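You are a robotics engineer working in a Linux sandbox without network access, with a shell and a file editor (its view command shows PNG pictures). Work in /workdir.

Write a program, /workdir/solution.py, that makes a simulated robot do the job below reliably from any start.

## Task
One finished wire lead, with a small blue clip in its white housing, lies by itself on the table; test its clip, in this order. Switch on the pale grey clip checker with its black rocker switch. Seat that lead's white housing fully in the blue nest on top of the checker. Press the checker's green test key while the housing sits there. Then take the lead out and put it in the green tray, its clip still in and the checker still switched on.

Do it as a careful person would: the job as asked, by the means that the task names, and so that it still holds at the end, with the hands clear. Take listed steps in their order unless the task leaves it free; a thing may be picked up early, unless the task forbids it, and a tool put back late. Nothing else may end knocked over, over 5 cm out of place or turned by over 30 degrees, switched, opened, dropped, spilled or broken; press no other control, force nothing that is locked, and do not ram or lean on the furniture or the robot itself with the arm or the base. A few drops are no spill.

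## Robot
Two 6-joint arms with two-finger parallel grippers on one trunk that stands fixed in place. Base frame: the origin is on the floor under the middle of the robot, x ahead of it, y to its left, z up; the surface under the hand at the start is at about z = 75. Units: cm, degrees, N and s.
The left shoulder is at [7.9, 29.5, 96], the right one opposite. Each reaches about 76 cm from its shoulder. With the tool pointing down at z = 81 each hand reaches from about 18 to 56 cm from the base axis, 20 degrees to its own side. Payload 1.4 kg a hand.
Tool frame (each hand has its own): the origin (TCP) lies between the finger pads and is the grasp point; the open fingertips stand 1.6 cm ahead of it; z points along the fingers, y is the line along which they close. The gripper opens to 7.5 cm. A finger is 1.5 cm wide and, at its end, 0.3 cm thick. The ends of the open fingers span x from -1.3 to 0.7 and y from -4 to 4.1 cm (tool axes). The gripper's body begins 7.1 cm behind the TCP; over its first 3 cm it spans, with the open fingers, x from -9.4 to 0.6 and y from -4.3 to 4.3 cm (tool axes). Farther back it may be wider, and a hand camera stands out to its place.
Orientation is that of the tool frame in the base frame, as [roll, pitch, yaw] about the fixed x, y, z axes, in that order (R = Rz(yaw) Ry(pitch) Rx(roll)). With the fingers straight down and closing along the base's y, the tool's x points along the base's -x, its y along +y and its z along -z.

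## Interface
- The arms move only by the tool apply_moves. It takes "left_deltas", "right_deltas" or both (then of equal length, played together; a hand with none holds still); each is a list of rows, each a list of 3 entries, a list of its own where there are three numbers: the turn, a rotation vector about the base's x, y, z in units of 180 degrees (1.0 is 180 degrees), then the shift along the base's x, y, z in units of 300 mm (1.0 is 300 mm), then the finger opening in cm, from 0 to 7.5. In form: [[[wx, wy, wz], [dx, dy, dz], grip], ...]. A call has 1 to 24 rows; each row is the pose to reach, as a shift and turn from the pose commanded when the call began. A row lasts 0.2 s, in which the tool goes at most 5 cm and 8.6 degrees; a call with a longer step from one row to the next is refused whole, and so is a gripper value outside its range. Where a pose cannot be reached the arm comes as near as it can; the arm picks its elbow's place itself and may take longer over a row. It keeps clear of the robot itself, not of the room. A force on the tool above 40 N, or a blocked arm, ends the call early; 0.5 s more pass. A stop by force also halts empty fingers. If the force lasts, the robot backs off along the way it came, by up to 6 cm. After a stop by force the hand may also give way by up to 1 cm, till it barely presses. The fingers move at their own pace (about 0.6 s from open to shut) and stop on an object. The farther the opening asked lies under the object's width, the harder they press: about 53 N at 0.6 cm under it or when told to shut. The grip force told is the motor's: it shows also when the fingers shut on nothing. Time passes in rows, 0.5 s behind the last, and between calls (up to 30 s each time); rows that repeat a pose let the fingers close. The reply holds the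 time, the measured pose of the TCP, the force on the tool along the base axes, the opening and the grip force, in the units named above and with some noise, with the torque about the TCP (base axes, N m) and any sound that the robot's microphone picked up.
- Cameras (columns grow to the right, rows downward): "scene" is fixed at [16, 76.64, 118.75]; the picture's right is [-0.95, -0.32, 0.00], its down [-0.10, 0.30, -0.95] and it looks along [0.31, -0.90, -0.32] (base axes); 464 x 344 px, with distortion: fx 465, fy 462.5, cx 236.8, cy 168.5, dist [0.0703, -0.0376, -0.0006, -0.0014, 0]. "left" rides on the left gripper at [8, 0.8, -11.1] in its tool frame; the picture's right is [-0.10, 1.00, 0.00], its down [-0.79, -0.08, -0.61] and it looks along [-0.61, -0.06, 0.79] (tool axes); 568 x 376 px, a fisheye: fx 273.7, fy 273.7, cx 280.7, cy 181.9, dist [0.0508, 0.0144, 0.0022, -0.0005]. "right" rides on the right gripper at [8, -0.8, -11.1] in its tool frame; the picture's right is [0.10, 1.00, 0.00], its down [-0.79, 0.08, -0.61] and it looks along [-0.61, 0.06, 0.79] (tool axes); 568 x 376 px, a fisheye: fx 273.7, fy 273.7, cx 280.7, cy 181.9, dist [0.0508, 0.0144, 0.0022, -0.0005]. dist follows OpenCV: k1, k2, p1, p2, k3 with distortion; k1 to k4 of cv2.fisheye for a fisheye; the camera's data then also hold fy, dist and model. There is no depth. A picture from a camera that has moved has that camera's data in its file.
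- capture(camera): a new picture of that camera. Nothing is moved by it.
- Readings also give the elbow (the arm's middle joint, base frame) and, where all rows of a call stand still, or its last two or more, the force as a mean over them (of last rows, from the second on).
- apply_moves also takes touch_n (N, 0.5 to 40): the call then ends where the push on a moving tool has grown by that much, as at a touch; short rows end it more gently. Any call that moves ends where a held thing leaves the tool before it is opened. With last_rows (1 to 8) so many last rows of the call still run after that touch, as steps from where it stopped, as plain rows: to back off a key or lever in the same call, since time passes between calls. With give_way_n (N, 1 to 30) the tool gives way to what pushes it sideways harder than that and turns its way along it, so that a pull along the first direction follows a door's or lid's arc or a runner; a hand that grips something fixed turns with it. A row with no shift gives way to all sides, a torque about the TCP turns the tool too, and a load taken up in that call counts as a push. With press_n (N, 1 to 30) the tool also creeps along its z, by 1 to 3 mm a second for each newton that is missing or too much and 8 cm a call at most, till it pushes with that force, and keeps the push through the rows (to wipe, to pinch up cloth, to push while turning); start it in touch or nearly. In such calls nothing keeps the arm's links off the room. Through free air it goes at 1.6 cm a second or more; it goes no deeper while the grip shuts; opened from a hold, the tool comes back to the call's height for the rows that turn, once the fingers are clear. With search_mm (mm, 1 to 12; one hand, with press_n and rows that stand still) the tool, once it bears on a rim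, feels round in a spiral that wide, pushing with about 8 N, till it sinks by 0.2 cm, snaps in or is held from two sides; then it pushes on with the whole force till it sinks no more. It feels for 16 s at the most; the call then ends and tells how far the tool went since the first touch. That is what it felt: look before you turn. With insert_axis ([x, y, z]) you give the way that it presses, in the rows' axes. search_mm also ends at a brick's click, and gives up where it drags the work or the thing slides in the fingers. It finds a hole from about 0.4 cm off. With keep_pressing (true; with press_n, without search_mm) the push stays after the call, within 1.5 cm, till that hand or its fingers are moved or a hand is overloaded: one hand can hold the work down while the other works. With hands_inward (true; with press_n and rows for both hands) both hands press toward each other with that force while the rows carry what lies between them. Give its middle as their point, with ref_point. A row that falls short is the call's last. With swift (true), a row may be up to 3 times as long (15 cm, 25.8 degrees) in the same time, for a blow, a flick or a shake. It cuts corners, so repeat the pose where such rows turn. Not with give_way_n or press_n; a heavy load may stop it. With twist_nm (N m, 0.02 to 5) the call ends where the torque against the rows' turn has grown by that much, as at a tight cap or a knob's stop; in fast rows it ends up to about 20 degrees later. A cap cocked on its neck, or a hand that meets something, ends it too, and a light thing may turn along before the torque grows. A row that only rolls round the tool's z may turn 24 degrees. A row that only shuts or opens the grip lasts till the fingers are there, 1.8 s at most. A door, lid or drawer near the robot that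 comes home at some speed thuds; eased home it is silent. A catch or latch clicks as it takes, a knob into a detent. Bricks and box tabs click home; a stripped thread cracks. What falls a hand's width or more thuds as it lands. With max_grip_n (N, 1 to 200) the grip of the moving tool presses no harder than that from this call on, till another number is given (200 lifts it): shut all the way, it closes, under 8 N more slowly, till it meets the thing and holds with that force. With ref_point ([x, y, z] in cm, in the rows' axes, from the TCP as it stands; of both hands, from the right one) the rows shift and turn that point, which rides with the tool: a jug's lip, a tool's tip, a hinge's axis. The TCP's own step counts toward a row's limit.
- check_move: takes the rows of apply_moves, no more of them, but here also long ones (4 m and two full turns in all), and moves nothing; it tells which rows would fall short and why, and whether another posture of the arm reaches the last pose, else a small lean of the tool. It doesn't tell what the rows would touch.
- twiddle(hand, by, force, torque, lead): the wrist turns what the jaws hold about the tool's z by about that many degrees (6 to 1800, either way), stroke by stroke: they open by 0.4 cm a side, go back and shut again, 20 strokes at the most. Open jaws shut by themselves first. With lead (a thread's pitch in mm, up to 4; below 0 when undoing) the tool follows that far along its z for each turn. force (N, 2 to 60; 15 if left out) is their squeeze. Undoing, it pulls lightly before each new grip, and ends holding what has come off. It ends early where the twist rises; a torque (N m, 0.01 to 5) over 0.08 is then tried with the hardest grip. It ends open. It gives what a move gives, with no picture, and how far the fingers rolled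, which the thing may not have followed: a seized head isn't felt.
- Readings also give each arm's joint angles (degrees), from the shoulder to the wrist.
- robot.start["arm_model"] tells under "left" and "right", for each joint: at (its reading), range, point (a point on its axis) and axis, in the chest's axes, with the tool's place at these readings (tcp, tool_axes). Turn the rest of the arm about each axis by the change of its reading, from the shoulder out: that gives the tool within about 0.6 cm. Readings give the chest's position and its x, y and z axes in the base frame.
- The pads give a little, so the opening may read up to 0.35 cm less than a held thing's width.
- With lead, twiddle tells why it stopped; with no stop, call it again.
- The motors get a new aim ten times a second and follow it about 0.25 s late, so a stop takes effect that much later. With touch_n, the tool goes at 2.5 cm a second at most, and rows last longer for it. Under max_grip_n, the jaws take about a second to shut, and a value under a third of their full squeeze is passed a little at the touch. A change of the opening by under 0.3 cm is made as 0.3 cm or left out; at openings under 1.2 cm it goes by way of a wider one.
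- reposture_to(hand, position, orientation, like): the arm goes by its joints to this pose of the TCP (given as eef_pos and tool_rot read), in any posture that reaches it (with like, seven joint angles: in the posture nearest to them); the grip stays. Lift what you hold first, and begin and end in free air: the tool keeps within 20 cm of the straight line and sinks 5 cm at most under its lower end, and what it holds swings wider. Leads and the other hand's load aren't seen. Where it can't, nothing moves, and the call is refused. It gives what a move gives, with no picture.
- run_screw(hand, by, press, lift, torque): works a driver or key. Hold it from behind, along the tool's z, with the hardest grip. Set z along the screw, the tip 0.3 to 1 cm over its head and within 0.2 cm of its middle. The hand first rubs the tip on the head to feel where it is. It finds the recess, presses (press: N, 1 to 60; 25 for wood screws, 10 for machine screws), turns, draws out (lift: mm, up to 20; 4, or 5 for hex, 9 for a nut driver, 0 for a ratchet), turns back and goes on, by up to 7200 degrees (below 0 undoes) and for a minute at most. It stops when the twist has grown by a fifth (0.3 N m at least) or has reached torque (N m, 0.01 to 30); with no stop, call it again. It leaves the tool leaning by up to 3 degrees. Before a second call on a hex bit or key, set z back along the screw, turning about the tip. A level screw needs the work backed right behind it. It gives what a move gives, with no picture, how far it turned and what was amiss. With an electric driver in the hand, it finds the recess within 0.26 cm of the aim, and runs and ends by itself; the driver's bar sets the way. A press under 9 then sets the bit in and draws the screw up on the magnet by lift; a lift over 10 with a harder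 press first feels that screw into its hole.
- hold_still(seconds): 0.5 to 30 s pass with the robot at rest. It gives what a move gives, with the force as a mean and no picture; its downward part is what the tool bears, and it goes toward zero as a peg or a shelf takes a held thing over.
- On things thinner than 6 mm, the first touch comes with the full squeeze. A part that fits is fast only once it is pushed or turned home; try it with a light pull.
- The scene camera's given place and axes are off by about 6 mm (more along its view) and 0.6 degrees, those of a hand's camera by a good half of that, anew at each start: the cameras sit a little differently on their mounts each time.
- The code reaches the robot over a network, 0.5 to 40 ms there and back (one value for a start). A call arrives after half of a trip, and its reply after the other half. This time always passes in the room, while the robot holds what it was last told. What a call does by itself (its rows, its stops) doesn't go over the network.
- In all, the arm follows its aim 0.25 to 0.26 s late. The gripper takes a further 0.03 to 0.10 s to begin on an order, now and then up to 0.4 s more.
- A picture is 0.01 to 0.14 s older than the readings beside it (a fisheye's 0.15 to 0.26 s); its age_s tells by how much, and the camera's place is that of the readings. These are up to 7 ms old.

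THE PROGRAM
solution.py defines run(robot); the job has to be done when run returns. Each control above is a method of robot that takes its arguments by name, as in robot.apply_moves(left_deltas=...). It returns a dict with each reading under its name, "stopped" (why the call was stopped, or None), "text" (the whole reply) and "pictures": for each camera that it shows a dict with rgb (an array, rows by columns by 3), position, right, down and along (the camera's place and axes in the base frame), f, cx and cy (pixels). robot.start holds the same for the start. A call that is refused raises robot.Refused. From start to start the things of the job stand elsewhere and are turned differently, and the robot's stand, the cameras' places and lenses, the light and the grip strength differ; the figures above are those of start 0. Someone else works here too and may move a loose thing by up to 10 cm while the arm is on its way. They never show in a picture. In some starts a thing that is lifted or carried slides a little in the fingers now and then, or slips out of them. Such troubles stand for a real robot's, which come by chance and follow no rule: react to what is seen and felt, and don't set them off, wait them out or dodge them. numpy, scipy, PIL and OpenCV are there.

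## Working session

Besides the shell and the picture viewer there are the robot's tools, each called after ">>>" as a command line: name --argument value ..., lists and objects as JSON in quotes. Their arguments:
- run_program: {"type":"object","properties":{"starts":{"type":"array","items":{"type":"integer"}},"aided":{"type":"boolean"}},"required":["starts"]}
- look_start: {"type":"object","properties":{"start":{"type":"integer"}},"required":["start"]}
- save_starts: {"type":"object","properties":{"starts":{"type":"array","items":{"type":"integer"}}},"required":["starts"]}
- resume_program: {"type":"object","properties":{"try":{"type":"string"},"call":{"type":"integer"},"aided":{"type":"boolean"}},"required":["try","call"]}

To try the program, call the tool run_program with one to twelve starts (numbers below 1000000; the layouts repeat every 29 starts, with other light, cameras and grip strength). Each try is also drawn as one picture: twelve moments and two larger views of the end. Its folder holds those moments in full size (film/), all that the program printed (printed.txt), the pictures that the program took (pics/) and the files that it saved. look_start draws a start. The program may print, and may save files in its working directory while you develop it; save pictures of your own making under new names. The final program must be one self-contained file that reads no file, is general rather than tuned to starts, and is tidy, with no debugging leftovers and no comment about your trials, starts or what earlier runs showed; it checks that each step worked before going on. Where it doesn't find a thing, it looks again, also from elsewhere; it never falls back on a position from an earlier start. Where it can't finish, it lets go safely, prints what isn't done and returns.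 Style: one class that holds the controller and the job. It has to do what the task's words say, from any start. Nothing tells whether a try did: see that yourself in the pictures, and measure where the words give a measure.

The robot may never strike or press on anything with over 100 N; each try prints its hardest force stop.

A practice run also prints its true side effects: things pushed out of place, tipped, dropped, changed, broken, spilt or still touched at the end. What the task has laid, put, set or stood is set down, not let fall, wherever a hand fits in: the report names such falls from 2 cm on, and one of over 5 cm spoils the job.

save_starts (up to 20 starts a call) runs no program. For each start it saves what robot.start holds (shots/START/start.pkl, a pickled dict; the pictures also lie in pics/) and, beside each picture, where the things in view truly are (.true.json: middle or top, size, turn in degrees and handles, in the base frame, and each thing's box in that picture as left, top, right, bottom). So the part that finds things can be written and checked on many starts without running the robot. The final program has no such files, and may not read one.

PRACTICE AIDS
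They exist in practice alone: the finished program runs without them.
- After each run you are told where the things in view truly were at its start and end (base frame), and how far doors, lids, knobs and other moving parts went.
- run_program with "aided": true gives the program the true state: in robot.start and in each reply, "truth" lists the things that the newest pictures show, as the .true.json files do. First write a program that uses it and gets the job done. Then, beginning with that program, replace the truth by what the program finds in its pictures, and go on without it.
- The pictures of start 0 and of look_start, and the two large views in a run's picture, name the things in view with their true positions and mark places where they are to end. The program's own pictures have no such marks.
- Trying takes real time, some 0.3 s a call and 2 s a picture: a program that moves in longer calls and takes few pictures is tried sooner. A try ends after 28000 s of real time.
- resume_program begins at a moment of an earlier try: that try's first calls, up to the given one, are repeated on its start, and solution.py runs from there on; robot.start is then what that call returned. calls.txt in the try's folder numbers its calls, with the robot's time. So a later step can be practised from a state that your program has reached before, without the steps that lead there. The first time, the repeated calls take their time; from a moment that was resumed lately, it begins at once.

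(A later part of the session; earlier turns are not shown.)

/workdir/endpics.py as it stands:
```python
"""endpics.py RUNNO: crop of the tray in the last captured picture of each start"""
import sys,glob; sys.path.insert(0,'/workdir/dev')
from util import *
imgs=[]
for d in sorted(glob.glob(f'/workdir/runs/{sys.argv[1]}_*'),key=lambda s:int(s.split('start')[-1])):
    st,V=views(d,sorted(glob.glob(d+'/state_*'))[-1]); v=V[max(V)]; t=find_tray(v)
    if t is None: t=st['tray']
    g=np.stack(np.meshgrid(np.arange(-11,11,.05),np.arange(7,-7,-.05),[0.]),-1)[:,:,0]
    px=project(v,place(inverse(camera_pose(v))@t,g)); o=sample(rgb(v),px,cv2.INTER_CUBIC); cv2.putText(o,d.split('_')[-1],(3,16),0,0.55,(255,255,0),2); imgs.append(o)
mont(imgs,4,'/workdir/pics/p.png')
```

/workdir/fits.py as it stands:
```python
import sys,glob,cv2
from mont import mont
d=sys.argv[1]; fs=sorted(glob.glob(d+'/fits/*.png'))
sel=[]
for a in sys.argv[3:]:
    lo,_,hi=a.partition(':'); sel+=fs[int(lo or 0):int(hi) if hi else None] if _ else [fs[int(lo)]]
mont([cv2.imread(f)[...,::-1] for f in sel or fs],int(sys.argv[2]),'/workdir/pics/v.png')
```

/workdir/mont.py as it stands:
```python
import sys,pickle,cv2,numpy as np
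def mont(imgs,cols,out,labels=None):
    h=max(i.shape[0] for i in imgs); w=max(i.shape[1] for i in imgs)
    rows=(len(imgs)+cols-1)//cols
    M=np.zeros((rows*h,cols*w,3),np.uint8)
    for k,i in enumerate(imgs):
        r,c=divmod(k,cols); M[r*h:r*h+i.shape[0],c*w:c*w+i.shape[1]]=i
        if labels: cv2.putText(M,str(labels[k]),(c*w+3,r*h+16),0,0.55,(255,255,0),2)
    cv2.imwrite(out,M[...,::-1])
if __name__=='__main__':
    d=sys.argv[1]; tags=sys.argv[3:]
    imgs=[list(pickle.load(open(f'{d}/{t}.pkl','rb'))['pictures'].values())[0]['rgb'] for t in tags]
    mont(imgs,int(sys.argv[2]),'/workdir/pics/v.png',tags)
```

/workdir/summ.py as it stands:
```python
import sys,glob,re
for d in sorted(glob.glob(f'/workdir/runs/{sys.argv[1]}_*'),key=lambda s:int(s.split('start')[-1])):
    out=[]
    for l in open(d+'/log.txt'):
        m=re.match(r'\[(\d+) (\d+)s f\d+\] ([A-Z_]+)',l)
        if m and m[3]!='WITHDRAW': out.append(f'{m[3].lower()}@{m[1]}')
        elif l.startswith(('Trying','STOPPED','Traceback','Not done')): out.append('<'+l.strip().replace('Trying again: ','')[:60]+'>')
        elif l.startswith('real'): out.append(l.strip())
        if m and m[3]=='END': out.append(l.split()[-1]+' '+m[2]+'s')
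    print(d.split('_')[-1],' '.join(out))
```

>>> run_program --starts '[1003,20455,31337,48211,50500,77777,123456,222222,345678,500001,654321,999998]'

```text
start 1003: the program ran to its end; ended at 221 s after 120 calls; force stops 0; side effects: none; picture: runs/020_start1003/film.png
truly, at the start (base frame, cm): checker power switch middle [53.8, 0.3, 79.1], turned to -12.0 degrees (shut -12.0, open 12.0); finished wire lead middle [34.2, -8.0, 75.4], turned -90.0 degrees; checker nest top [57.7, -0.3, 79.4], turned -90.0 degrees; checker test key middle [53.8, -3.5, 79.4], slid to -0.0 (shut 0.0, open 0.3); pass tray middle [49.7, 15.4, 76.3], turned -127.0 degrees; rework tray middle [45.3, -7.7, 76.3], turned -90.0 degrees; flexible wire lead middle [52.5, 31.0, 78.3], turned 122.0 degrees; parts scale tare button middle [43.9, -31.4, 76.9], slid to -0.0 (shut 0.0, open 0.2); flexible wire lead middle [55.1, 31.0, 77.5], turned 135.0 degrees; banded lead hank middle [56.1, 34.2, 76.9], turned -90.0 degrees; clip checker middle [56.5, -3.5, 77.8], turned -90.0 degrees; parts scale middle [52.5, -25.9, 75.9], turned -90.0 degrees; flexible wire lead middle [49.1, 43.7, 75.4], turned 80.0 degrees; flexible wire lead middle [62.8, -1.2, 75.4], turned -178.0 degrees
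truly, at the end (base frame, cm): checker power switch middle [53.8, 0.3, 79.1], turned to 12.0 degrees (shut -12.0, open 12.0); finished wire lead middle [52.2, 21.2, 75.8], turned 150.0 degrees; checker nest top [57.7, -0.3, 79.4], turned -90.0 degrees; checker test key middle [53.8, -3.5, 79.4], slid to -0.0 (shut 0.0, open 0.3); pass tray middle [49.7, 15.4, 76.3], turned -127.0 degrees; parts scale tare button middle [43.9, -31.4, 76.9], slid to -0.0 (shut 0.0, open 0.2); flexible wire lead middle [52.5, 31.0, 78.3], turned 122.0 degrees; banded lead hank middle [56.1, 34.2, 76.9], turned -90.0 degrees; flexible wire lead middle [49.1, 43.7, 75.4], turned 80.0 degrees; parts scale middle [52.5, -25.9, 75.9], turned -90.0 degrees; flexible wire lead middle [55.1, 31.0, 77.5], turned 135.0 degrees; rework tray middle [45.3, -7.7, 76.3], turned -90.0 degrees; retainer clip middle [52.4, 48.2, 75.2], turned 170.0 degrees; retainer clip middle [53.8, 47.4, 76.0], turned 62.0 degrees; retainer clip middle [53.3, 48.7, 76.2], turned -78.0 degrees; retainer clip middle [54.3, 47.8, 76.4], turned -26.0 degrees
truly, parts that move: checker power switch turns from -12 (shut) to 12 (open) degrees: -12 at the start, -12 to 12 on the way, 12 at the end; checker test key slides from 0 (shut) to 3 (open) mm: -0 at the start, -0 to 3 on the way, -0 at the end; parts scale tare button slides from 0 (shut) to 2 (open) mm: -0 at the start, -0 to -0 on the way, -0 at the end

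start 20455: the program ran to its end; ended at 208 s after 119 calls; force stops 0; side effects: none; picture: runs/020_start20455/film.png
truly, at the start (base frame, cm): checker power switch middle [63.8, 0.3, 79.1], turned to -12.0 degrees (shut -12.0, open 12.0); finished wire lead middle [44.2, -8.0, 75.4], turned -90.0 degrees; checker nest top [67.7, -0.3, 79.4], turned -90.0 degrees; checker test key middle [63.8, -3.5, 79.4], slid to -0.0 (shut 0.0, open 0.3); pass tray middle [48.0, 17.0, 76.3], turned 32.0 degrees; rework tray middle [55.3, -7.7, 76.3], turned -90.0 degrees; flexible wire lead middle [62.5, 30.9, 78.3], turned 122.0 degrees; parts scale tare button middle [53.9, -31.4, 76.9], slid to -0.0 (shut 0.0, open 0.2)
truly, at the end (base frame, cm): checker power switch middle [63.8, 0.3, 79.1], turned to 12.0 degrees (shut -12.0, open 12.0); finished wire lead middle [43.6, 12.6, 75.9], turned -48.0 degrees; checker nest top [67.7, -0.3, 79.4], turned -90.0 degrees; checker test key middle [63.8, -3.5, 79.4], slid to -0.0 (shut 0.0, open 0.3); pass tray middle [47.9, 16.9, 76.3], turned 32.0 degrees; parts scale tare button middle [53.9, -31.4, 76.9], slid to -0.0 (shut 0.0, open 0.2); flexible wire lead middle [62.5, 30.9, 78.3], turned 122.0 degrees; flexible wire lead middle [59.1, 43.6, 75.4], turned 80.0 degrees; banded lead hank middle [66.1, 34.2, 76.9], turned -90.0 degrees; parts scale middle [62.5, -25.9, 75.9], turned -90.0 degrees; flexible wire lead middle [65.1, 31.0, 77.5], turned 135.0 degrees; rework tray middle [55.3, -7.7, 76.3], turned -90.0 degrees; retainer clip middle [63.3, 48.7, 76.2], turned -78.0 degrees; retainer clip middle [62.5, 50.4, 76.2], turned 101.0 degrees
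truly, parts that move: checker power switch turns from -12 (shut) to 12 (open) degrees: -12 at the start, -12 to 12 on the way, 12 at the end; checker test key slides from 0 (shut) to 3 (open) mm: -0 at the start, -0 to 3 on the way, -0 at the end; parts scale tare button slides from 0 (shut) to 2 (open) mm: -0 at the start, -0 to -0 on the way, -0 at the end

start 31337: the program ran to its end; ended at 224 s after 120 calls; force stops 0; side effects: none; picture: runs/020_start31337/film.png
truly, at the start (base frame, cm): checker power switch middle [53.8, 0.3, 79.1], turned to -12.0 degrees (shut -12.0, open 12.0); finished wire lead middle [34.2, -8.0, 75.4], turned -90.0 degrees; checker nest top [57.7, -0.3, 79.4], turned -90.0 degrees; checker test key middle [53.8, -3.5, 79.4], slid to -0.0 (shut 0.0, open 0.3); pass tray middle [49.7, 15.4, 76.3], turned -127.0 degrees; rework tray middle [45.3, -7.7, 76.3], turned -90.0 degrees; parts scale tare button middle [43.9, -31.4, 76.9], slid to -0.0 (shut 0.0, open 0.2); parts scale middle [52.5, -25.9, 75.9], turned -90.0 degrees; flexible wire lead middle [52.5, 31.0, 78.3], turned 122.0 degrees; clip checker middle [56.5, -3.5, 77.8], turned -90.0 degrees; flexible wire lead middle [55.1, 31.0, 77.5], turned 135.0 degrees; banded lead hank middle [56.1, 34.2, 76.9], turned -90.0 degrees; flexible wire lead middle [62.8, -1.2, 75.4], turned -178.0 degrees; flexible wire lead middle [49.1, 43.7, 75.4], turned 80.0 degrees; flexible wire lead middle [64.1, -1.8, 75.4], turned 179.0 degrees; flexible wire lead middle [65.4, -2.4, 75.4], turned 177.0 degrees
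truly, at the end (base frame, cm): checker power switch middle [53.8, 0.3, 79.1], turned to 12.0 degrees (shut -12.0, open 12.0); finished wire lead middle [52.0, 21.2, 75.9], turned 149.0 degrees; checker nest top [57.7, -0.3, 79.4], turned -90.0 degrees; checker test key middle [53.8, -3.5, 79.4], slid to -0.0 (shut 0.0, open 0.3); pass tray middle [49.7, 15.4, 76.3], turned -127.0 degrees; parts scale tare button middle [43.9, -31.4, 76.9], slid to -0.0 (shut 0.0, open 0.2); flexible wire lead middle [52.5, 31.0, 78.3], turned 122.0 degrees; banded lead hank middle [56.1, 34.2, 76.9], turned -90.0 degrees; flexible wire lead middle [49.1, 43.7, 75.4], turned 80.0 degrees; parts scale middle [52.5, -25.9, 75.9], turned -90.0 degrees; flexible wire lead middle [55.1, 31.0, 77.5], turned 135.0 degrees; rework tray middle [45.3, -7.7, 76.3], turned -90.0 degrees; retainer clip middle [52.4, 48.2, 75.2], turned 170.0 degrees; retainer clip middle [53.8, 47.4, 76.0], turned 62.0 degrees; retainer clip middle [53.3, 48.7, 76.2], turned -78.0 degrees; retainer clip middle [54.3, 47.8, 76.4], turned -26.0 degrees
truly, parts that move: checker power switch turns from -12 (shut) to 12 (open) degrees: -12 at the start, -12 to 12 on the way, 12 at the end; checker test key slides from 0 (shut) to 3 (open) mm: -0 at the start, -0 to 3 on the way, -0 at the end; parts scale tare button slides from 0 (shut) to 2 (open) mm: -0 at the start, -0 to -0 on the way, -0 at the end

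start 48211: the program ran to its end; ended at 208 s after 114 calls; force stops 0; side effects: none; picture: runs/020_start48211/film.png
truly, at the start (base frame, cm): checker power switch middle [58.8, -4.7, 79.1], turned to -12.0 degrees (shut -12.0, open 12.0); finished wire lead middle [39.2, -13.0, 75.4], turned -90.0 degrees; checker nest top [62.7, -5.3, 79.4], turned -90.0 degrees; checker test key middle [58.8, -8.5, 79.4], slid to -0.0 (shut 0.0, open 0.3); pass tray middle [45.8, 6.0, 76.3], turned 165.0 degrees; rework tray middle [50.3, -12.7, 76.3], turned -90.0 degrees; parts scale tare button middle [48.9, -36.4, 76.9], slid to -0.0 (shut 0.0, open 0.2); flexible wire lead middle [57.5, 26.0, 78.3], turned 122.0 degrees; flexible wire lead middle [60.1, 26.0, 77.5], turned 135.0 degrees; banded lead hank middle [61.1, 29.2, 76.9], turned -90.0 degrees; parts scale middle [57.5, -30.9, 75.9], turned -90.0 degrees; clip checker middle [61.5, -8.5, 77.8], turned -90.0 degrees; flexible wire lead middle [54.1, 38.6, 75.4], turned 80.0 degrees
truly, at the end (base frame, cm): checker power switch middle [58.8, -4.7, 79.1], turned to 12.0 degrees (shut -12.0, open 12.0); finished wire lead middle [40.4, 9.4, 75.8], turned -123.0 degrees; checker nest top [62.7, -5.3, 79.4], turned -90.0 degrees; checker test key middle [58.8, -8.5, 79.4], slid to -0.0 (shut 0.0, open 0.3); pass tray middle [45.8, 6.0, 76.3], turned 165.0 degrees; parts scale tare button middle [48.9, -36.4, 76.9], slid to -0.0 (shut 0.0, open 0.2); flexible wire lead middle [54.1, 38.6, 75.4], turned 80.0 degrees; flexible wire lead middle [57.5, 26.0, 78.3], turned 122.0 degrees; banded lead hank middle [61.1, 29.2, 76.9], turned -90.0 degrees; parts scale middle [57.5, -30.9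, 75.9], turned -90.0 degrees; rework tray middle [50.3, -12.7, 76.3], turned -90.0 degrees; flexible wire lead middle [60.1, 26.0, 77.5], turned 135.0 degrees; retainer clip middle [57.4, 43.2, 75.2], turned 170.0 degrees; retainer clip middle [57.5, 45.4, 76.2], turned 101.0 degrees; retainer clip middle [58.3, 43.7, 76.2], turned -78.0 degrees; retainer clip middle [58.8, 42.4, 76.0], turned 62.0 degrees
truly, parts that move: checker power switch turns from -12 (shut) to 12 (open) degrees: -12 at the start, -12 to 12 on the way, 12 at the end; checker test key slides from 0 (shut) to 3 (open) mm: -0 at the start, -0 to 3 on the way, -0 at the end; parts scale tare button slides from 0 (shut) to 2 (open) mm: -0 at the start, -0 to -0 on the way, -0 at the end

start 50500: the program ran to its end; ended at 230 s after 138 calls; force stops 0; side effects: none; picture: runs/020_start50500/film.png
truly, at the start (base frame, cm): checker power switch middle [63.8, 0.3, 79.1], turned to -12.0 degrees (shut -12.0, open 12.0); finished wire lead middle [44.2, -8.0, 75.4], turned -90.0 degrees; checker nest top [67.7, -0.3, 79.4], turned -90.0 degrees; checker test key middle [63.8, -3.5, 79.4], slid to -0.0 (shut 0.0, open 0.3); pass tray middle [50.2, 14.5, 76.3], turned -89.0 degrees; rework tray middle [55.3, -7.7, 76.3], turned -90.0 degrees; parts scale tare button middle [53.9, -31.4, 76.9], slid to -0.0 (shut 0.0, open 0.2); parts scale middle [62.5, -25.9, 75.9], turned -90.0 degrees; flexible wire lead middle [62.5, 30.9, 78.3], turned 122.0 degrees; clip checker middle [66.5, -3.5, 77.8], turned -90.0 degrees; banded lead hank middle [66.1, 34.2, 76.9], turned -90.0 degrees; flexible wire lead middle [65.1, 31.0, 77.5], turned 135.0 degrees
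truly, at the end (base frame, cm): checker power switch middle [63.7, 0.3, 79.1], turned to 12.0 degrees (shut -12.0, open 12.0); finished wire lead middle [49.2, 21.0, 75.8], turned -179.0 degrees; checker nest top [67.7, -0.3, 79.4], turned -90.0 degrees; checker test key middle [63.8, -3.5, 79.4], slid to -0.0 (shut 0.0, open 0.3); pass tray middle [50.2, 14.5, 76.3], turned -89.0 degrees; parts scale tare button middle [53.9, -31.4, 76.9], slid to -0.0 (shut 0.0, open 0.2); flexible wire lead middle [62.5, 30.9, 78.3], turned 122.0 degrees; flexible wire lead middle [59.1, 43.6, 75.4], turned 80.0 degrees; banded lead hank middle [66.1, 34.2, 76.9], turned -90.0 degrees; parts scale middle [62.5, -25.9, 75.9], turned -90.0 degrees; flexible wire lead middle [65.1, 31.0, 77.5], turned 135.0 degrees; rework tray middle [55.3, -7.7, 76.3], turned -90.0 degrees; retainer clip middle [62.4, 48.2, 75.2], turned 170.0 degrees; retainer clip middle [63.3, 48.7, 76.2], turned -78.0 degrees; retainer clip middle [63.8, 47.3, 76.0], turned 62.0 degrees; retainer clip middle [62.5, 50.4, 76.2], turned 101.0 degrees
truly, parts that move: checker power switch turns from -12 (shut) to 12 (open) degrees: -12 at the start, -12 to 12 on the way, 12 at the end; checker test key slides from 0 (shut) to 3 (open) mm: -0 at the start, -0 to 3 on the way, -0 at the end; parts scale tare button slides from 0 (shut) to 2 (open) mm: -0 at the start, -0 to -0 on the way, -0 at the end

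start 77777: the program ran to its end; ended at 209 s after 118 calls; force stops 0; side effects: none; picture: runs/020_start77777/film.png
truly, at the start (base frame, cm): checker power switch middle [58.8, 0.3, 79.1], turned to -12.0 degrees (shut -12.0, open 12.0); finished wire lead middle [39.2, -8.0, 75.4], turned -90.0 degrees; checker nest top [62.7, -0.3, 79.4], turned -90.0 degrees; checker test key middle [58.8, -3.5, 79.4], slid to -0.0 (shut 0.0, open 0.3); pass tray middle [53.7, 9.0, 76.3], turned -2.0 degrees; rework tray middle [50.3, -7.7, 76.3], turned -90.0 degrees; parts scale tare button middle [48.9, -31.4, 76.9], slid to -0.0 (shut 0.0, open 0.2); parts scale middle [57.5, -25.9, 75.9], turned -90.0 degrees; clip checker middle [61.5, -3.5, 77.8], turned -90.0 degrees; flexible wire lead middle [57.5, 31.0, 78.3], turned 122.0 degrees; flexible wire lead middle [60.1, 31.0, 77.5], turned 135.0 degrees; banded lead hank middle [61.1, 34.2, 76.9], turned -90.0 degrees; flexible wire lead middle [67.8, -1.2, 75.4], turned -178.0 degrees; flexible wire lead middle [54.1, 43.7, 75.4], turned 80.0 degrees
truly, at the end (base frame, cm): checker power switch middle [58.8, 0.3, 79.1], turned to 12.0 degrees (shut -12.0, open 12.0); finished wire lead middle [47.4, 9.1, 75.8], turned 83.0 degrees; checker nest top [62.7, -0.3, 79.4], turned -90.0 degrees; checker test key middle [58.8, -3.5, 79.4], slid to -0.0 (shut 0.0, open 0.3); pass tray middle [53.4, 9.1, 76.3], turned -2.0 degrees; parts scale tare button middle [48.9, -31.4, 76.9], slid to -0.0 (shut 0.0, open 0.2); flexible wire lead middle [57.5, 31.0, 78.3], turned 122.0 degrees; banded lead hank middle [61.1, 34.2, 76.9], turned -90.0 degrees; flexible wire lead middle [54.1, 43.7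, 75.4], turned 80.0 degrees; parts scale middle [57.5, -25.9, 75.9], turned -90.0 degrees; flexible wire lead middle [60.1, 31.0, 77.5], turned 135.0 degrees; rework tray middle [50.3, -7.7, 76.3], turned -90.0 degrees; retainer clip middle [57.4, 48.2, 75.2], turned 170.0 degrees; retainer clip middle [58.8, 47.4, 76.0], turned 62.0 degrees; retainer clip middle [58.3, 48.7, 76.2], turned -78.0 degrees; retainer clip middle [57.5, 50.4, 76.2], turned 101.0 degrees
truly, parts that move: checker power switch turns from -12 (shut) to 12 (open) degrees: -12 at the start, -12 to 12 on the way, 12 at the end; checker test key slides from 0 (shut) to 3 (open) mm: -0 at the start, -0 to 3 on the way, -0 at the end; parts scale tare button slides from 0 (shut) to 2 (open) mm: -0 at the start, -0 to -0 on the way, -0 at the end

start 123456: the program ran to its end; ended at 291 s after 168 calls; force stops 0; side effects: none; picture: runs/020_start123456/film.png
truly, at the start (base frame, cm): checker power switch middle [63.8, -4.7, 79.1], turned to -12.0 degrees (shut -12.0, open 12.0); finished wire lead middle [44.2, -13.0, 75.4], turned -90.0 degrees; checker nest top [67.7, -5.3, 79.4], turned -90.0 degrees; checker test key middle [63.8, -8.5, 79.4], slid to -0.0 (shut 0.0, open 0.3); pass tray middle [67.6, 10.5, 76.4], turned -66.0 degrees; rework tray middle [55.3, -12.7, 76.3], turned -90.0 degrees; parts scale tare button middle [53.9, -36.4, 76.9], slid to -0.0 (shut 0.0, open 0.2); parts scale middle [62.5, -30.9, 75.9], turned -90.0 degrees; clip checker middle [66.5, -8.5, 77.8], turned -90.0 degrees
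truly, at the end (base frame, cm): checker power switch middle [63.8, -4.7, 79.1], turned to 12.0 degrees (shut -12.0, open 12.0); finished wire lead middle [67.2, 15.6, 75.9], turned 17.0 degrees; checker nest top [67.7, -5.3, 79.4], turned -90.0 degrees; checker test key middle [63.8, -8.5, 79.4], slid to -0.0 (shut 0.0, open 0.3); pass tray middle [67.8, 10.5, 76.4], turned -67.0 degrees; parts scale tare button middle [53.9, -36.4, 76.9], slid to -0.0 (shut 0.0, open 0.2); flexible wire lead middle [59.1, 38.6, 75.4], turned 80.0 degrees; rework tray middle [55.3, -12.7, 76.3], turned -90.0 degrees; parts scale middle [62.5, -30.9, 75.9], turned -90.0 degrees; banded lead hank middle [66.1, 29.2, 76.9], turned -90.0 degrees; flexible wire lead middle [62.5, 25.9, 78.3], turned 122.0 degrees; retainer clip middle [62.4, 43.2, 75.2], turned 170.0 degrees; flexible wire lead middle [65.1, 26.0, 77.5], turned 135.0 degrees; retainer clip middle [62.5, 45.4, 76.2], turned 101.0 degrees; retainer clip middle [63.3, 43.7, 76.2], turned -78.0 degrees; retainer clip middle [62.5, 45.0, 75.6], turned 127.0 degrees
truly, parts that move: checker power switch turns from -12 (shut) to 12 (open) degrees: -12 at the start, -12 to 12 on the way, 12 at the end; checker test key slides from 0 (shut) to 3 (open) mm: -0 at the start, -0 to 3 on the way, -0 at the end; parts scale tare button slides from 0 (shut) to 2 (open) mm: -0 at the start, -0 to -0 on the way, -0 at the end

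start 222222: the program ran to its end; ended at 236 s after 136 calls; force stops 0; side effects: none; picture: runs/020_start222222/film.png
truly, at the start (base frame, cm): checker power switch middle [63.8, 0.3, 79.1], turned to -12.0 degrees (shut -12.0, open 12.0); finished wire lead middle [44.2, -8.0, 75.4], turned -90.0 degrees; checker nest top [67.7, -0.3, 79.4], turned -90.0 degrees; checker test key middle [63.8, -3.5, 79.4], slid to -0.0 (shut 0.0, open 0.3); pass tray middle [59.3, 13.6, 76.3], turned -154.0 degrees; rework tray middle [55.3, -7.7, 76.3], turned -90.0 degrees; parts scale tare button middle [53.9, -31.4, 76.9], slid to -0.0 (shut 0.0, open 0.2); parts scale middle [62.5, -25.9, 75.9], turned -90.0 degrees; clip checker middle [66.5, -3.5, 77.8], turned -90.0 degrees; flexible wire lead middle [62.5, 31.0, 78.3], turned 122.0 degrees; flexible wire lead middle [65.1, 31.0, 77.5], turned 135.0 degrees
truly, at the end (base frame, cm): checker power switch middle [63.8, 0.3, 79.1], turned to 12.0 degrees (shut -12.0, open 12.0); finished wire lead middle [55.1, 9.4, 75.8], turned 141.0 degrees; checker nest top [67.7, -0.3, 79.4], turned -90.0 degrees; checker test key middle [63.8, -3.5, 79.4], slid to -0.0 (shut 0.0, open 0.3); pass tray middle [59.3, 13.6, 76.3], turned -155.0 degrees; parts scale tare button middle [53.9, -31.4, 76.9], slid to -0.0 (shut 0.0, open 0.2); flexible wire lead middle [62.5, 31.0, 78.3], turned 122.0 degrees; flexible wire lead middle [59.1, 43.7, 75.4], turned 80.0 degrees; banded lead hank middle [66.1, 34.2, 76.9], turned -90.0 degrees; parts scale middle [62.5, -25.9, 75.9], turned -90.0 degrees; flexible wire lead middle [65.1, 31.0, 77.5], turned 135.0 degrees; rework tray middle [55.3, -7.7,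 76.3], turned -90.0 degrees; retainer clip middle [62.4, 48.2, 75.2], turned 170.0 degrees
truly, parts that move: checker power switch turns from -12 (shut) to 12 (open) degrees: -12 at the start, -12 to 12 on the way, 12 at the end; checker test key slides from 0 (shut) to 3 (open) mm: -0 at the start, -0 to 3 on the way, -0 at the end; parts scale tare button slides from 0 (shut) to 2 (open) mm: -0 at the start, -0 to -0 on the way, -0 at the end

start 345678: the program ran to its end; ended at 225 s after 135 calls; force stops 0; side effects: none; picture: runs/020_start345678/film.png
truly, at the start (base frame, cm): checker power switch middle [63.8, 0.3, 79.1], turned to -12.0 degrees (shut -12.0, open 12.0); finished wire lead middle [44.2, -8.0, 75.4], turned -90.0 degrees; checker nest top [67.7, -0.3, 79.4], turned -90.0 degrees; checker test key middle [63.8, -3.5, 79.4], slid to -0.0 (shut 0.0, open 0.3); pass tray middle [53.8, 16.5, 76.3], turned 39.0 degrees; rework tray middle [55.3, -7.7, 76.3], turned -90.0 degrees; parts scale tare button middle [53.9, -31.4, 76.9], slid to -0.0 (shut 0.0, open 0.2); parts scale middle [62.5, -25.9, 75.9], turned -90.0 degrees; flexible wire lead middle [62.5, 30.9, 78.3], turned 122.0 degrees; clip checker middle [66.5, -3.5, 77.8], turned -90.0 degrees; banded lead hank middle [66.1, 34.2, 76.9], turned -90.0 degrees; flexible wire lead middle [65.1, 31.0, 77.5], turned 135.0 degrees
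truly, at the end (base frame, cm): checker power switch middle [63.8, 0.3, 79.1], turned to 12.0 degrees (shut -12.0, open 12.0); finished wire lead middle [57.2, 21.5, 75.8], turned 139.0 degrees; checker nest top [67.7, -0.3, 79.4], turned -90.0 degrees; checker test key middle [63.8, -3.5, 79.4], slid to -0.0 (shut 0.0, open 0.3); pass tray middle [53.6, 16.8, 76.3], turned 40.0 degrees; parts scale tare button middle [53.9, -31.4, 76.9], slid to -0.0 (shut 0.0, open 0.2); flexible wire lead middle [62.5, 30.9, 78.3], turned 122.0 degrees; banded lead hank middle [66.1, 34.2, 76.9], turned -90.0 degrees; flexible wire lead middle [59.1, 43.6, 75.4], turned 80.0 degrees; parts scale middle [62.5, -25.9, 75.9], turned -90.0 degrees; flexible wire lead middle [65.1, 31.0, 77.5], turned 135.0 degrees; rework tray middle [55.3, -7.7, 76.3], turned -90.0 degrees; retainer clip middle [62.4, 48.2, 75.2], turned 170.0 degrees; retainer clip middle [63.3, 48.7, 76.2], turned -78.0 degrees; retainer clip middle [63.8, 47.3, 76.0], turned 62.0 degrees; retainer clip middle [62.5, 50.4, 76.2], turned 101.0 degrees
truly, parts that move: checker power switch turns from -12 (shut) to 12 (open) degrees: -12 at the start, -12 to 12 on the way, 12 at the end; checker test key slides from 0 (shut) to 3 (open) mm: -0 at the start, -0 to 3 on the way, -0 at the end; parts scale tare button slides from 0 (shut) to 2 (open) mm: -0 at the start, -0 to -0 on the way, -0 at the end

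start 500001: the program ran to its end; ended at 217 s after 120 calls; force stops 0; side effects: none; picture: runs/020_start500001/film.png
truly, at the start (base frame, cm): checker power switch middle [58.8, 0.3, 79.1], turned to -12.0 degrees (shut -12.0, open 12.0); finished wire lead middle [39.2, -8.0, 75.4], turned -90.0 degrees; checker nest top [62.7, -0.3, 79.4], turned -90.0 degrees; checker test key middle [58.8, -3.5, 79.4], slid to -0.0 (shut 0.0, open 0.3); pass tray middle [48.4, 12.8, 76.3], turned 1.0 degrees; rework tray middle [50.3, -7.7, 76.3], turned -90.0 degrees; parts scale tare button middle [48.9, -31.4, 76.9], slid to -0.0 (shut 0.0, open 0.2); parts scale middle [57.5, -25.9, 75.9], turned -90.0 degrees; flexible wire lead middle [57.5, 31.0, 78.3], turned 122.0 degrees; clip checker middle [61.5, -3.5, 77.8], turned -90.0 degrees; flexible wire lead middle [60.1, 31.0, 77.5], turned 135.0 degrees; banded lead hank middle [61.1, 34.2, 76.9], turned -90.0 degrees
truly, at the end (base frame, cm): checker power switch middle [58.8, 0.3, 79.1], turned to 12.0 degrees (shut -12.0, open 12.0); finished wire lead middle [42.2, 14.8, 75.8], turned -111.0 degrees; checker nest top [62.7, -0.3, 79.4], turned -90.0 degrees; checker test key middle [58.8, -3.5, 79.4], slid to -0.0 (shut 0.0, open 0.3); pass tray middle [48.2, 12.9, 76.3], turned 1.0 degrees; parts scale tare button middle [48.9, -31.4, 76.9], slid to -0.0 (shut 0.0, open 0.2); flexible wire lead middle [57.5, 31.0, 78.3], turned 122.0 degrees; banded lead hank middle [61.1, 34.2, 76.9], turned -90.0 degrees; flexible wire lead middle [54.1, 43.6, 75.4], turned 80.0 degrees; parts scale middle [57.5, -25.9, 75.9], turned -90.0 degrees; flexible wire lead middle [60.1, 31.0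, 77.5], turned 135.0 degrees; rework tray middle [50.3, -7.7, 76.3], turned -90.0 degrees; retainer clip middle [57.4, 48.2, 75.2], turned 170.0 degrees; retainer clip middle [58.8, 47.4, 76.0], turned 62.0 degrees; retainer clip middle [58.3, 48.7, 76.2], turned -78.0 degrees; retainer clip middle [57.5, 50.4, 76.2], turned 101.0 degrees
truly, parts that move: checker power switch turns from -12 (shut) to 12 (open) degrees: -12 at the start, -12 to 12 on the way, 12 at the end; checker test key slides from 0 (shut) to 3 (open) mm: -0 at the start, -0 to 3 on the way, -0 at the end; parts scale tare button slides from 0 (shut) to 2 (open) mm: -0 at the start, -0 to -0 on the way, -0 at the end

start 654321: the program ran to its end; ended at 197 s after 116 calls; force stops 0; side effects: none; picture: runs/020_start654321/film.png
truly, at the start (base frame, cm): checker power switch middle [53.8, 0.3, 79.1], turned to -12.0 degrees (shut -12.0, open 12.0); finished wire lead middle [34.2, -8.0, 75.4], turned -90.0 degrees; checker nest top [57.7, -0.3, 79.4], turned -90.0 degrees; checker test key middle [53.8, -3.5, 79.4], slid to -0.0 (shut 0.0, open 0.3); pass tray middle [40.9, 13.4, 76.3], turned 151.0 degrees; rework tray middle [45.3, -7.7, 76.3], turned -90.0 degrees; flexible wire lead middle [52.5, 31.0, 78.3], turned 122.0 degrees; parts scale tare button middle [43.9, -31.4, 76.9], slid to -0.0 (shut 0.0, open 0.2); clip checker middle [56.5, -3.5, 77.8], turned -90.0 degrees; flexible wire lead middle [55.1, 31.0, 77.5], turned 135.0 degrees; banded lead hank middle [56.1, 34.2, 76.9], turned -90.0 degrees; parts scale middle [52.5, -25.9, 75.9], turned -90.0 degrees; flexible wire lead middle [62.8, -1.2, 75.4], turned -178.0 degrees; flexible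 wire lead middle [64.1, -1.8, 75.4], turned 179.0 degrees; flexible wire lead middle [49.1, 43.7, 75.4], turned 80.0 degrees; flexible wire lead middle [65.4, -2.4, 75.4], turned 177.0 degrees
truly, at the end (base frame, cm): checker power switch middle [53.8, 0.3, 79.1], turned to 12.0 degrees (shut -12.0, open 12.0); finished wire lead middle [34.4, 15.1, 75.8], turned -111.0 degrees; checker nest top [57.7, -0.3, 79.4], turned -90.0 degrees; checker test key middle [53.8, -3.5, 79.4], slid to -0.0 (shut 0.0, open 0.3); pass tray middle [40.4, 13.6, 76.3], turned 151.0 degrees; parts scale tare button middle [43.9, -31.4, 76.9], slid to -0.0 (shut 0.0, open 0.2); flexible wire lead middle [52.5, 31.0, 78.3], turned 122.0 degrees; banded lead hank middle [56.1, 34.2, 76.9], turned -90.0 degrees; flexible wire lead middle [49.1, 43.7, 75.4], turned 80.0 degrees; flexible wire lead middle [55.1, 31.0, 77.5], turned 135.0 degrees; parts scale middle [52.5, -25.9, 75.9], turned -90.0 degrees; retainer clip middle [52.4, 48.2, 75.2], turned 170.0 degrees; retainer clip middle [53.8, 47.4, 76.0], turned 62.0 degrees; retainer clip middle [53.3, 48.7, 76.2], turned -78.0 degrees; retainer clip middle [54.3, 47.8, 76.4], turned -26.0 degrees; retainer clip middle [52.5, 50.4, 76.2], turned 101.0 degrees
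truly, parts that move: checker power switch turns from -12 (shut) to 12 (open) degrees: -12 at the start, -12 to 12 on the way, 12 at the end; checker test key slides from 0 (shut) to 3 (open) mm: -0 at the start, -0 to 3 on the way, -0 at the end; parts scale tare button slides from 0 (shut) to 2 (open) mm: -0 at the start, -0 to -0 on the way, -0 at the end

start 999998: the program ran to its end; ended at 218 s after 122 calls; force stops 0; side effects: none; picture: runs/020_start999998/film.png
truly, at the start (base frame, cm): checker power switch middle [58.8, 0.3, 79.1], turned to -12.0 degrees (shut -12.0, open 12.0); finished wire lead middle [39.2, -8.0, 75.4], turned -90.0 degrees; checker nest top [62.7, -0.3, 79.4], turned -90.0 degrees; checker test key middle [58.8, -3.5, 79.4], slid to -0.0 (shut 0.0, open 0.3); pass tray middle [42.2, 21.0, 76.3], turned -103.0 degrees; parts scale tare button middle [48.9, -31.4, 76.9], slid to -0.0 (shut 0.0, open 0.2); flexible wire lead middle [57.5, 31.0, 78.3], turned 122.0 degrees; rework tray middle [50.3, -7.7, 76.3], turned -90.0 degrees; flexible wire lead middle [60.1, 31.0, 77.5], turned 135.0 degrees; banded lead hank middle [61.1, 34.2, 76.9], turned -90.0 degrees; parts scale middle [57.5, -25.9, 75.9], turned -90.0 degrees; clip checker middle [61.5, -3.5, 77.8], turned -90.0 degrees; flexible wire lead middle [54.1, 43.7, 75.4], turned 80.0 degrees
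truly, at the end (base frame, cm): checker power switch middle [58.8, 0.3, 79.1], turned to 12.0 degrees (shut -12.0, open 12.0); finished wire lead middle [41.8, 27.1, 75.8], turned 174.0 degrees; checker nest top [62.7, -0.3, 79.4], turned -90.0 degrees; checker test key middle [58.8, -3.5, 79.4], slid to -0.0 (shut 0.0, open 0.3); pass tray middle [42.2, 21.1, 76.3], turned -103.0 degrees; parts scale tare button middle [48.9, -31.4, 76.9], slid to -0.0 (shut 0.0, open 0.2); flexible wire lead middle [57.5, 31.0, 78.3], turned 122.0 degrees; banded lead hank middle [61.1, 34.2, 76.9], turned -90.0 degrees; flexible wire lead middle [54.1, 43.7, 75.4], turned 80.0 degrees; parts scale middle [57.5, -25.9, 75.9], turned -90.0 degrees; flexible wire lead middle [60.1, 31.0, 77.5], turned 135.0 degrees; rework tray middle [50.3, -7.7, 76.3], turned -90.0 degrees
truly, parts that move: checker power switch turns from -12 (shut) to 12 (open) degrees: -12 at the start, -12 to 12 on the way, 12 at the end; checker test key slides from 0 (shut) to 3 (open) mm: -0 at the start, -0 to 3 on the way, -0 at the end; parts scale tare button slides from 0 (shut) to 2 (open) mm: -0 at the start, -0 to -0 on the way, -0 at the end
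```

```bash
cd /workdir; python3 summ.py 020 | cut -c1-260; python3 endpics.py 020
```

```text
start1003 survey@36 switch_on@48 pick_up@60 hand_over@75 seat@86 test@96 take_out@108 put_in_tray@119 end@120 True 221s real time 461
start20455 survey@31 switch_on@41 pick_up@56 hand_over@69 seat@87 test@97 take_out@107 put_in_tray@118 end@119 True 208s real time 449
start31337 survey@37 switch_on@49 pick_up@63 hand_over@76 seat@88 test@98 take_out@108 put_in_tray@119 end@120 True 224s real time 456
start48211 survey@33 switch_on@43 pick_up@55 hand_over@68 seat@79 test@89 take_out@101 put_in_tray@113 end@114 True 208s real time 443
start50500 survey@36 switch_on@47 pick_up@75 hand_over@88 seat@106 test@116 take_out@126 put_in_tray@137 end@138 True 230s real time 470
start77777 survey@34 switch_on@45 pick_up@57 hand_over@70 seat@82 test@93 take_out@106 put_in_tray@117 end@118 True 209s real time 439
start123456 survey@42 switch_on@53 pick_up@81 hand_over@93 seat@108 test@123 take_out@136 hand_over@154 put_in_tray@154 put_in_tray@167 end@168 True 291s real time 619
start222222 survey@35 switch_on@45 pick_up@69 hand_over@82 seat@94 test@105 take_out@119 put_in_tray@135 end@136 True 236s real time 490
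start345678 survey@36 switch_on@48 pick_up@61 hand_over@79 seat@97 test@111 take_out@121 put_in_tray@134 end@135 True 225s real time 476
start500001 survey@34 switch_on@45 pick_up@59 hand_over@70 seat@85 test@96 take_out@108 put_in_tray@119 end@120 True 217s real time 452
start654321 survey@33 switch_on@44 pick_up@56 hand_over@68 seat@83 test@93 take_out@104 put_in_tray@115 end@116 True 197s real time 420
start999998 survey@34 switch_on@44 pick_up@56 hand_over@71 seat@83 test@100 take_out@110 put_in_tray@121 end@122 True 218s real time 471
```

View /workdir/pics/p.png

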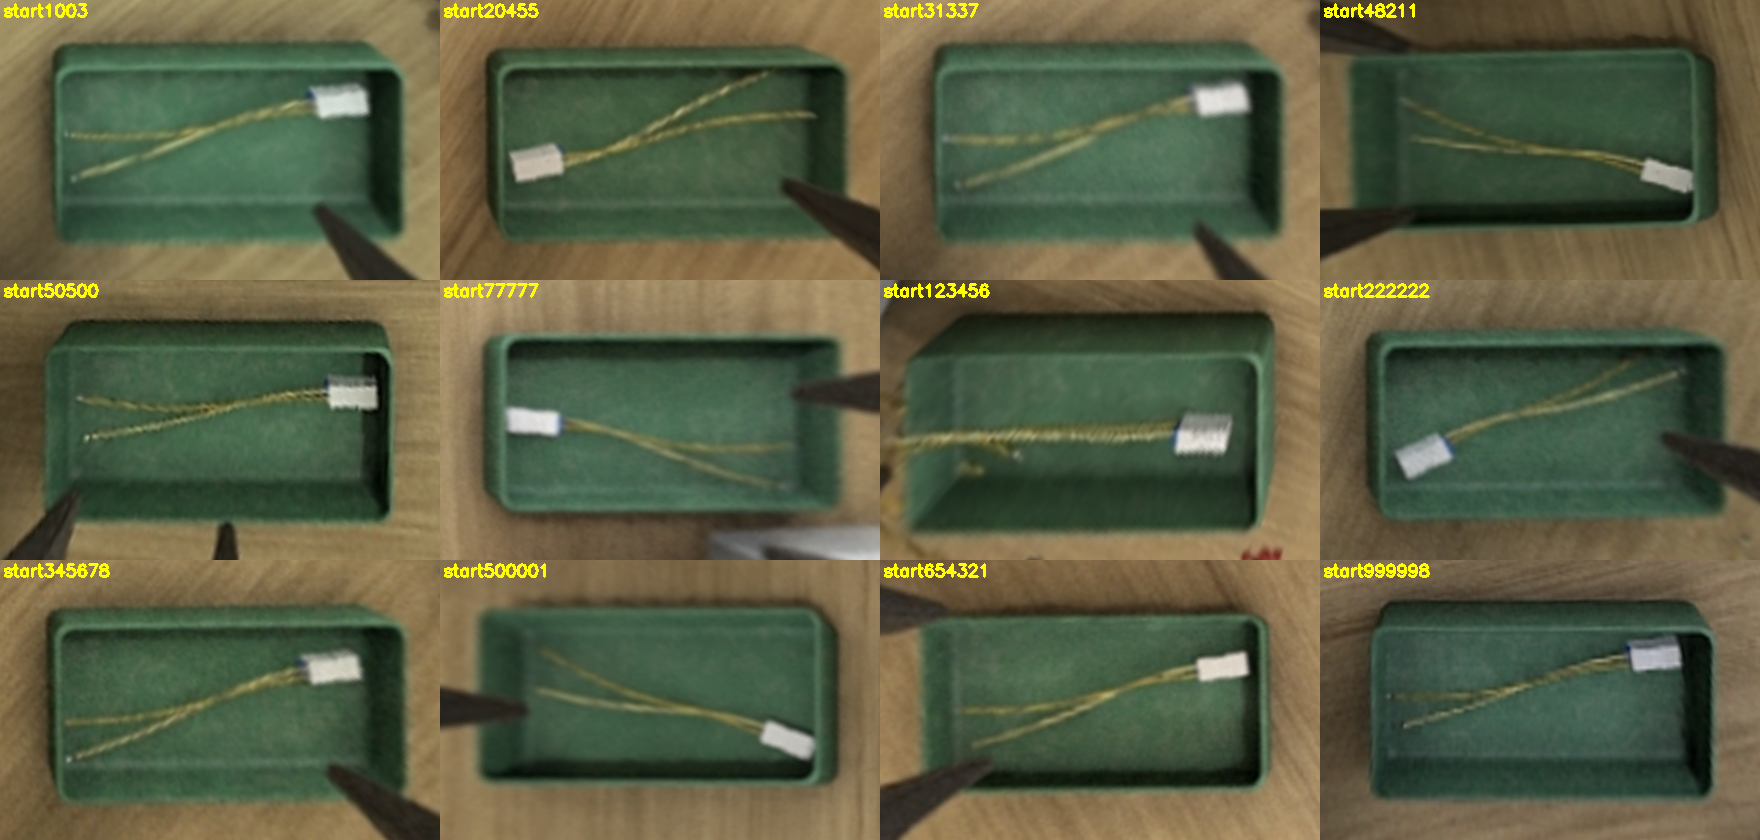

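```bash
cd /workdir && for s in 50500 123456 222222; do awk '/SWITCH_ON/,/PICK_UP/' runs/020_start$s/log.txt | cut -c1-110; done; grep -h calibrated runs/020_*/log.txt | awk '{print $NF}' | tr '\n' ' '; echo; for d in runs/019_* runs/020_*; do awk '/HAND_OVER/,/SEAT/' $d/log.txt | grep pushed | head -3 | sed 's/.*pushed //; s/\] \[.*/]/' | tr '\n' ' '; echo ${d##*_}; done
```

```text
[47 98s f26] SWITCH_ON {'power'} 
[49 102s f27]   found lead [43.19 -7.95 75.39] [0.  0.  8.2]
[49 102s f27]   picking right [0.62 0.   1.28] [180.  10. 180.]
[56 110s f29]   settled [ 0.01 -0.11 -0.03]
[57 112s f29]   pushed [43.99 -7.89 75.03] [-1.1, -1.0, 6.5]
[61 115s f30]   settled [-0.11 -0.   -0.03]
[62 116s f30]   pushed [43.99 -7.87 75.08] [-0.6, -0.4, 4.6]
[71 123s f31]   settled [-0.02 -0.06 -0.13]
[72 124s f31]   pushed [43.91 -7.94 75.06] [-0.8, -0.3, 4.9]
[74 126s f32]   grasped right 0.96 [ 0.45  0.   -0.35] 
[75 128s f32] PICK_UP {'power'} 
[53 110s f27] SWITCH_ON {'power'} 
[58 120s f29]   found lead [ 42.99 -13.84  75.39] [ 0.  0. -1.]
[58 120s f29]   picking left [0.17 0.   1.2 ] [180.  40. 180.]
[65 128s f31]   settled [-0.09  0.04 -0.05]
[66 130s f31]   pushed [ 44.11 -13.6   75.25] [2.2, -2.1, 3.9]
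[69 132s f32]   settled [ 0.11  0.05 -0.06]
[70 134s f32]   pushed [ 43.91 -13.61  75.22] [-5.9, 9.9, 4.5]
[77 139s f33]   settled [ 0.1  -0.06  0.07]
[78 140s f33]   pushed [ 43.72 -13.69  75.24] [-3.9, 3.1, 5.3]
[80 142s f34]   grasped left 0.97 [ 0.75  0.   -0.38] 
[81 144s f34] PICK_UP {'power'} 
[45 92s f26] SWITCH_ON {'power'} 
[48 99s f27]   found lead [44.35 -8.52 75.39] [0. 0. 1.]
[48 99s f27]   picking left [0.29 0.   1.28] [180.  30. 180.]
[59 111s f29]   settled [-0.04 -0.03  0.  ]
[60 113s f29]   pushed [46.15 -8.69 75.37] [5.3, -7.0, 4.8]
[65 116s f30]   settled [ 0.03  0.05 -0.14]
[66 118s f30]   pushed [45.61 -8.66 75.35] [-0.7, 1.9, 4.4]
[68 119s f31]   grasped left 0.96 [ 0.73  0.   -0.34] 
[69 122s f31] PICK_UP {'power'} 
2.8 2.7 2.7 3.1 3.5 3.5 2.3 4.1 2.4 4.1 3.2 3.2 2.8 2.8 2.7 2.7 3.0 3.1 2.4 2.8 2.5 2.5 3.1 3.1 
[ 0.36 -0.25 -0.14] [ 0.25  0.15 -1.31] [ 0.26 -0.01 -1.25] start14
[ 0.29 -0.33 -0.15] [ 0.16  0.15 -1.3 ] [ 0.1  -0.08 -1.35] start15
[ 0.28 -0.14 -0.15] [ 0.14  0.1  -1.31] [ 0.17 -0.07 -1.25] start16
[ 0.42 -0.22 -0.11] [ 0.31  0.23 -1.24] [ 0.34  0.08 -1.23] start18
[ 0.34 -0.26 -0.12] [ 0.21  0.08 -1.12] [ 0.1  -0.26 -1.25] start19
[ 0.41 -0.26 -0.12] [ 0.29  0.14 -1.25] [ 0.23 -0.12 -1.24] start20
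[ 0.28 -0.23 -0.2 ] [ 0.12  0.08 -1.31] [ 0.03 -0.19 -1.25] start21
[ 0.33 -0.2  -0.13] [ 0.26  0.11 -1.12] [ 0.27 -0.06 -1.22] start22
[ 0.31 -0.32 -0.09] [ 0.17  0.15 -1.16] [ 0.12 -0.13 -1.28] start23
[ 0.4   0.3  -0.13] [ 0.38 -0.1  -1.31] [ 0.27  0.26 -1.25] start24
[ 0.33 -0.29 -0.13] [ 0.22  0.15 -1.27] [ 0.14 -0.18 -1.24] start25
[ 0.31 -0.24 -0.15] [ 0.23  0.15 -1.28] [ 0.21 -0.11 -1.28] start26
[ 0.34 -0.23 -0.11] [ 0.21  0.16 -1.3 ] [ 0.18 -0.07 -1.27] start1003
[ 0.39  0.19 -0.22] [ 0.31 -0.1  -1.29] [ 0.28  0.01 -1.27] start123456
[ 0.24 -0.3  -0.21] [ 0.15  0.24 -1.37] [ 0.08 -0.   -1.3 ] start20455
[ 0.32  0.2  -0.18] [ 0.24 -0.15 -1.34] [ 0.23  0.01 -1.31] start222222
[ 0.33 -0.26 -0.09] [ 0.21  0.15 -1.08] [ 0.12 -0.16 -1.24] start31337
[ 0.33 -0.31 -0.15] [ 0.33  0.24 -1.23] [ 0.18 -0.02 -1.35] start345678
[ 0.34 -0.3  -0.09] [ 0.19  0.16 -1.36] [ 0.19 -0.01 -1.18] start48211
[ 0.28 -0.29 -0.07] [ 0.3   0.08 -1.  ] [ 0.24 -0.2  -1.29] start500001
[ 0.38 -0.25 -0.08] [ 0.36  0.18 -1.27] [ 0.39  0.03 -1.21] start50500
[ 0.26 -0.29 -0.13] [ 0.18  0.07 -1.2 ] [ 0.17 -0.12 -1.22] start654321
[ 0.39 -0.21 -0.06] [ 0.28  0.1  -1.11] [ 0.26 -0.13 -1.12] start77777
[ 0.39 -0.31 -0.07] [ 0.25  0.12 -1.2 ] [ 0.31  0.04 -1.22] start999998
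```

```bash
cd /workdir && python3 fits.py runs/020_start50500 6 26:38
```

```text
(no output)
```

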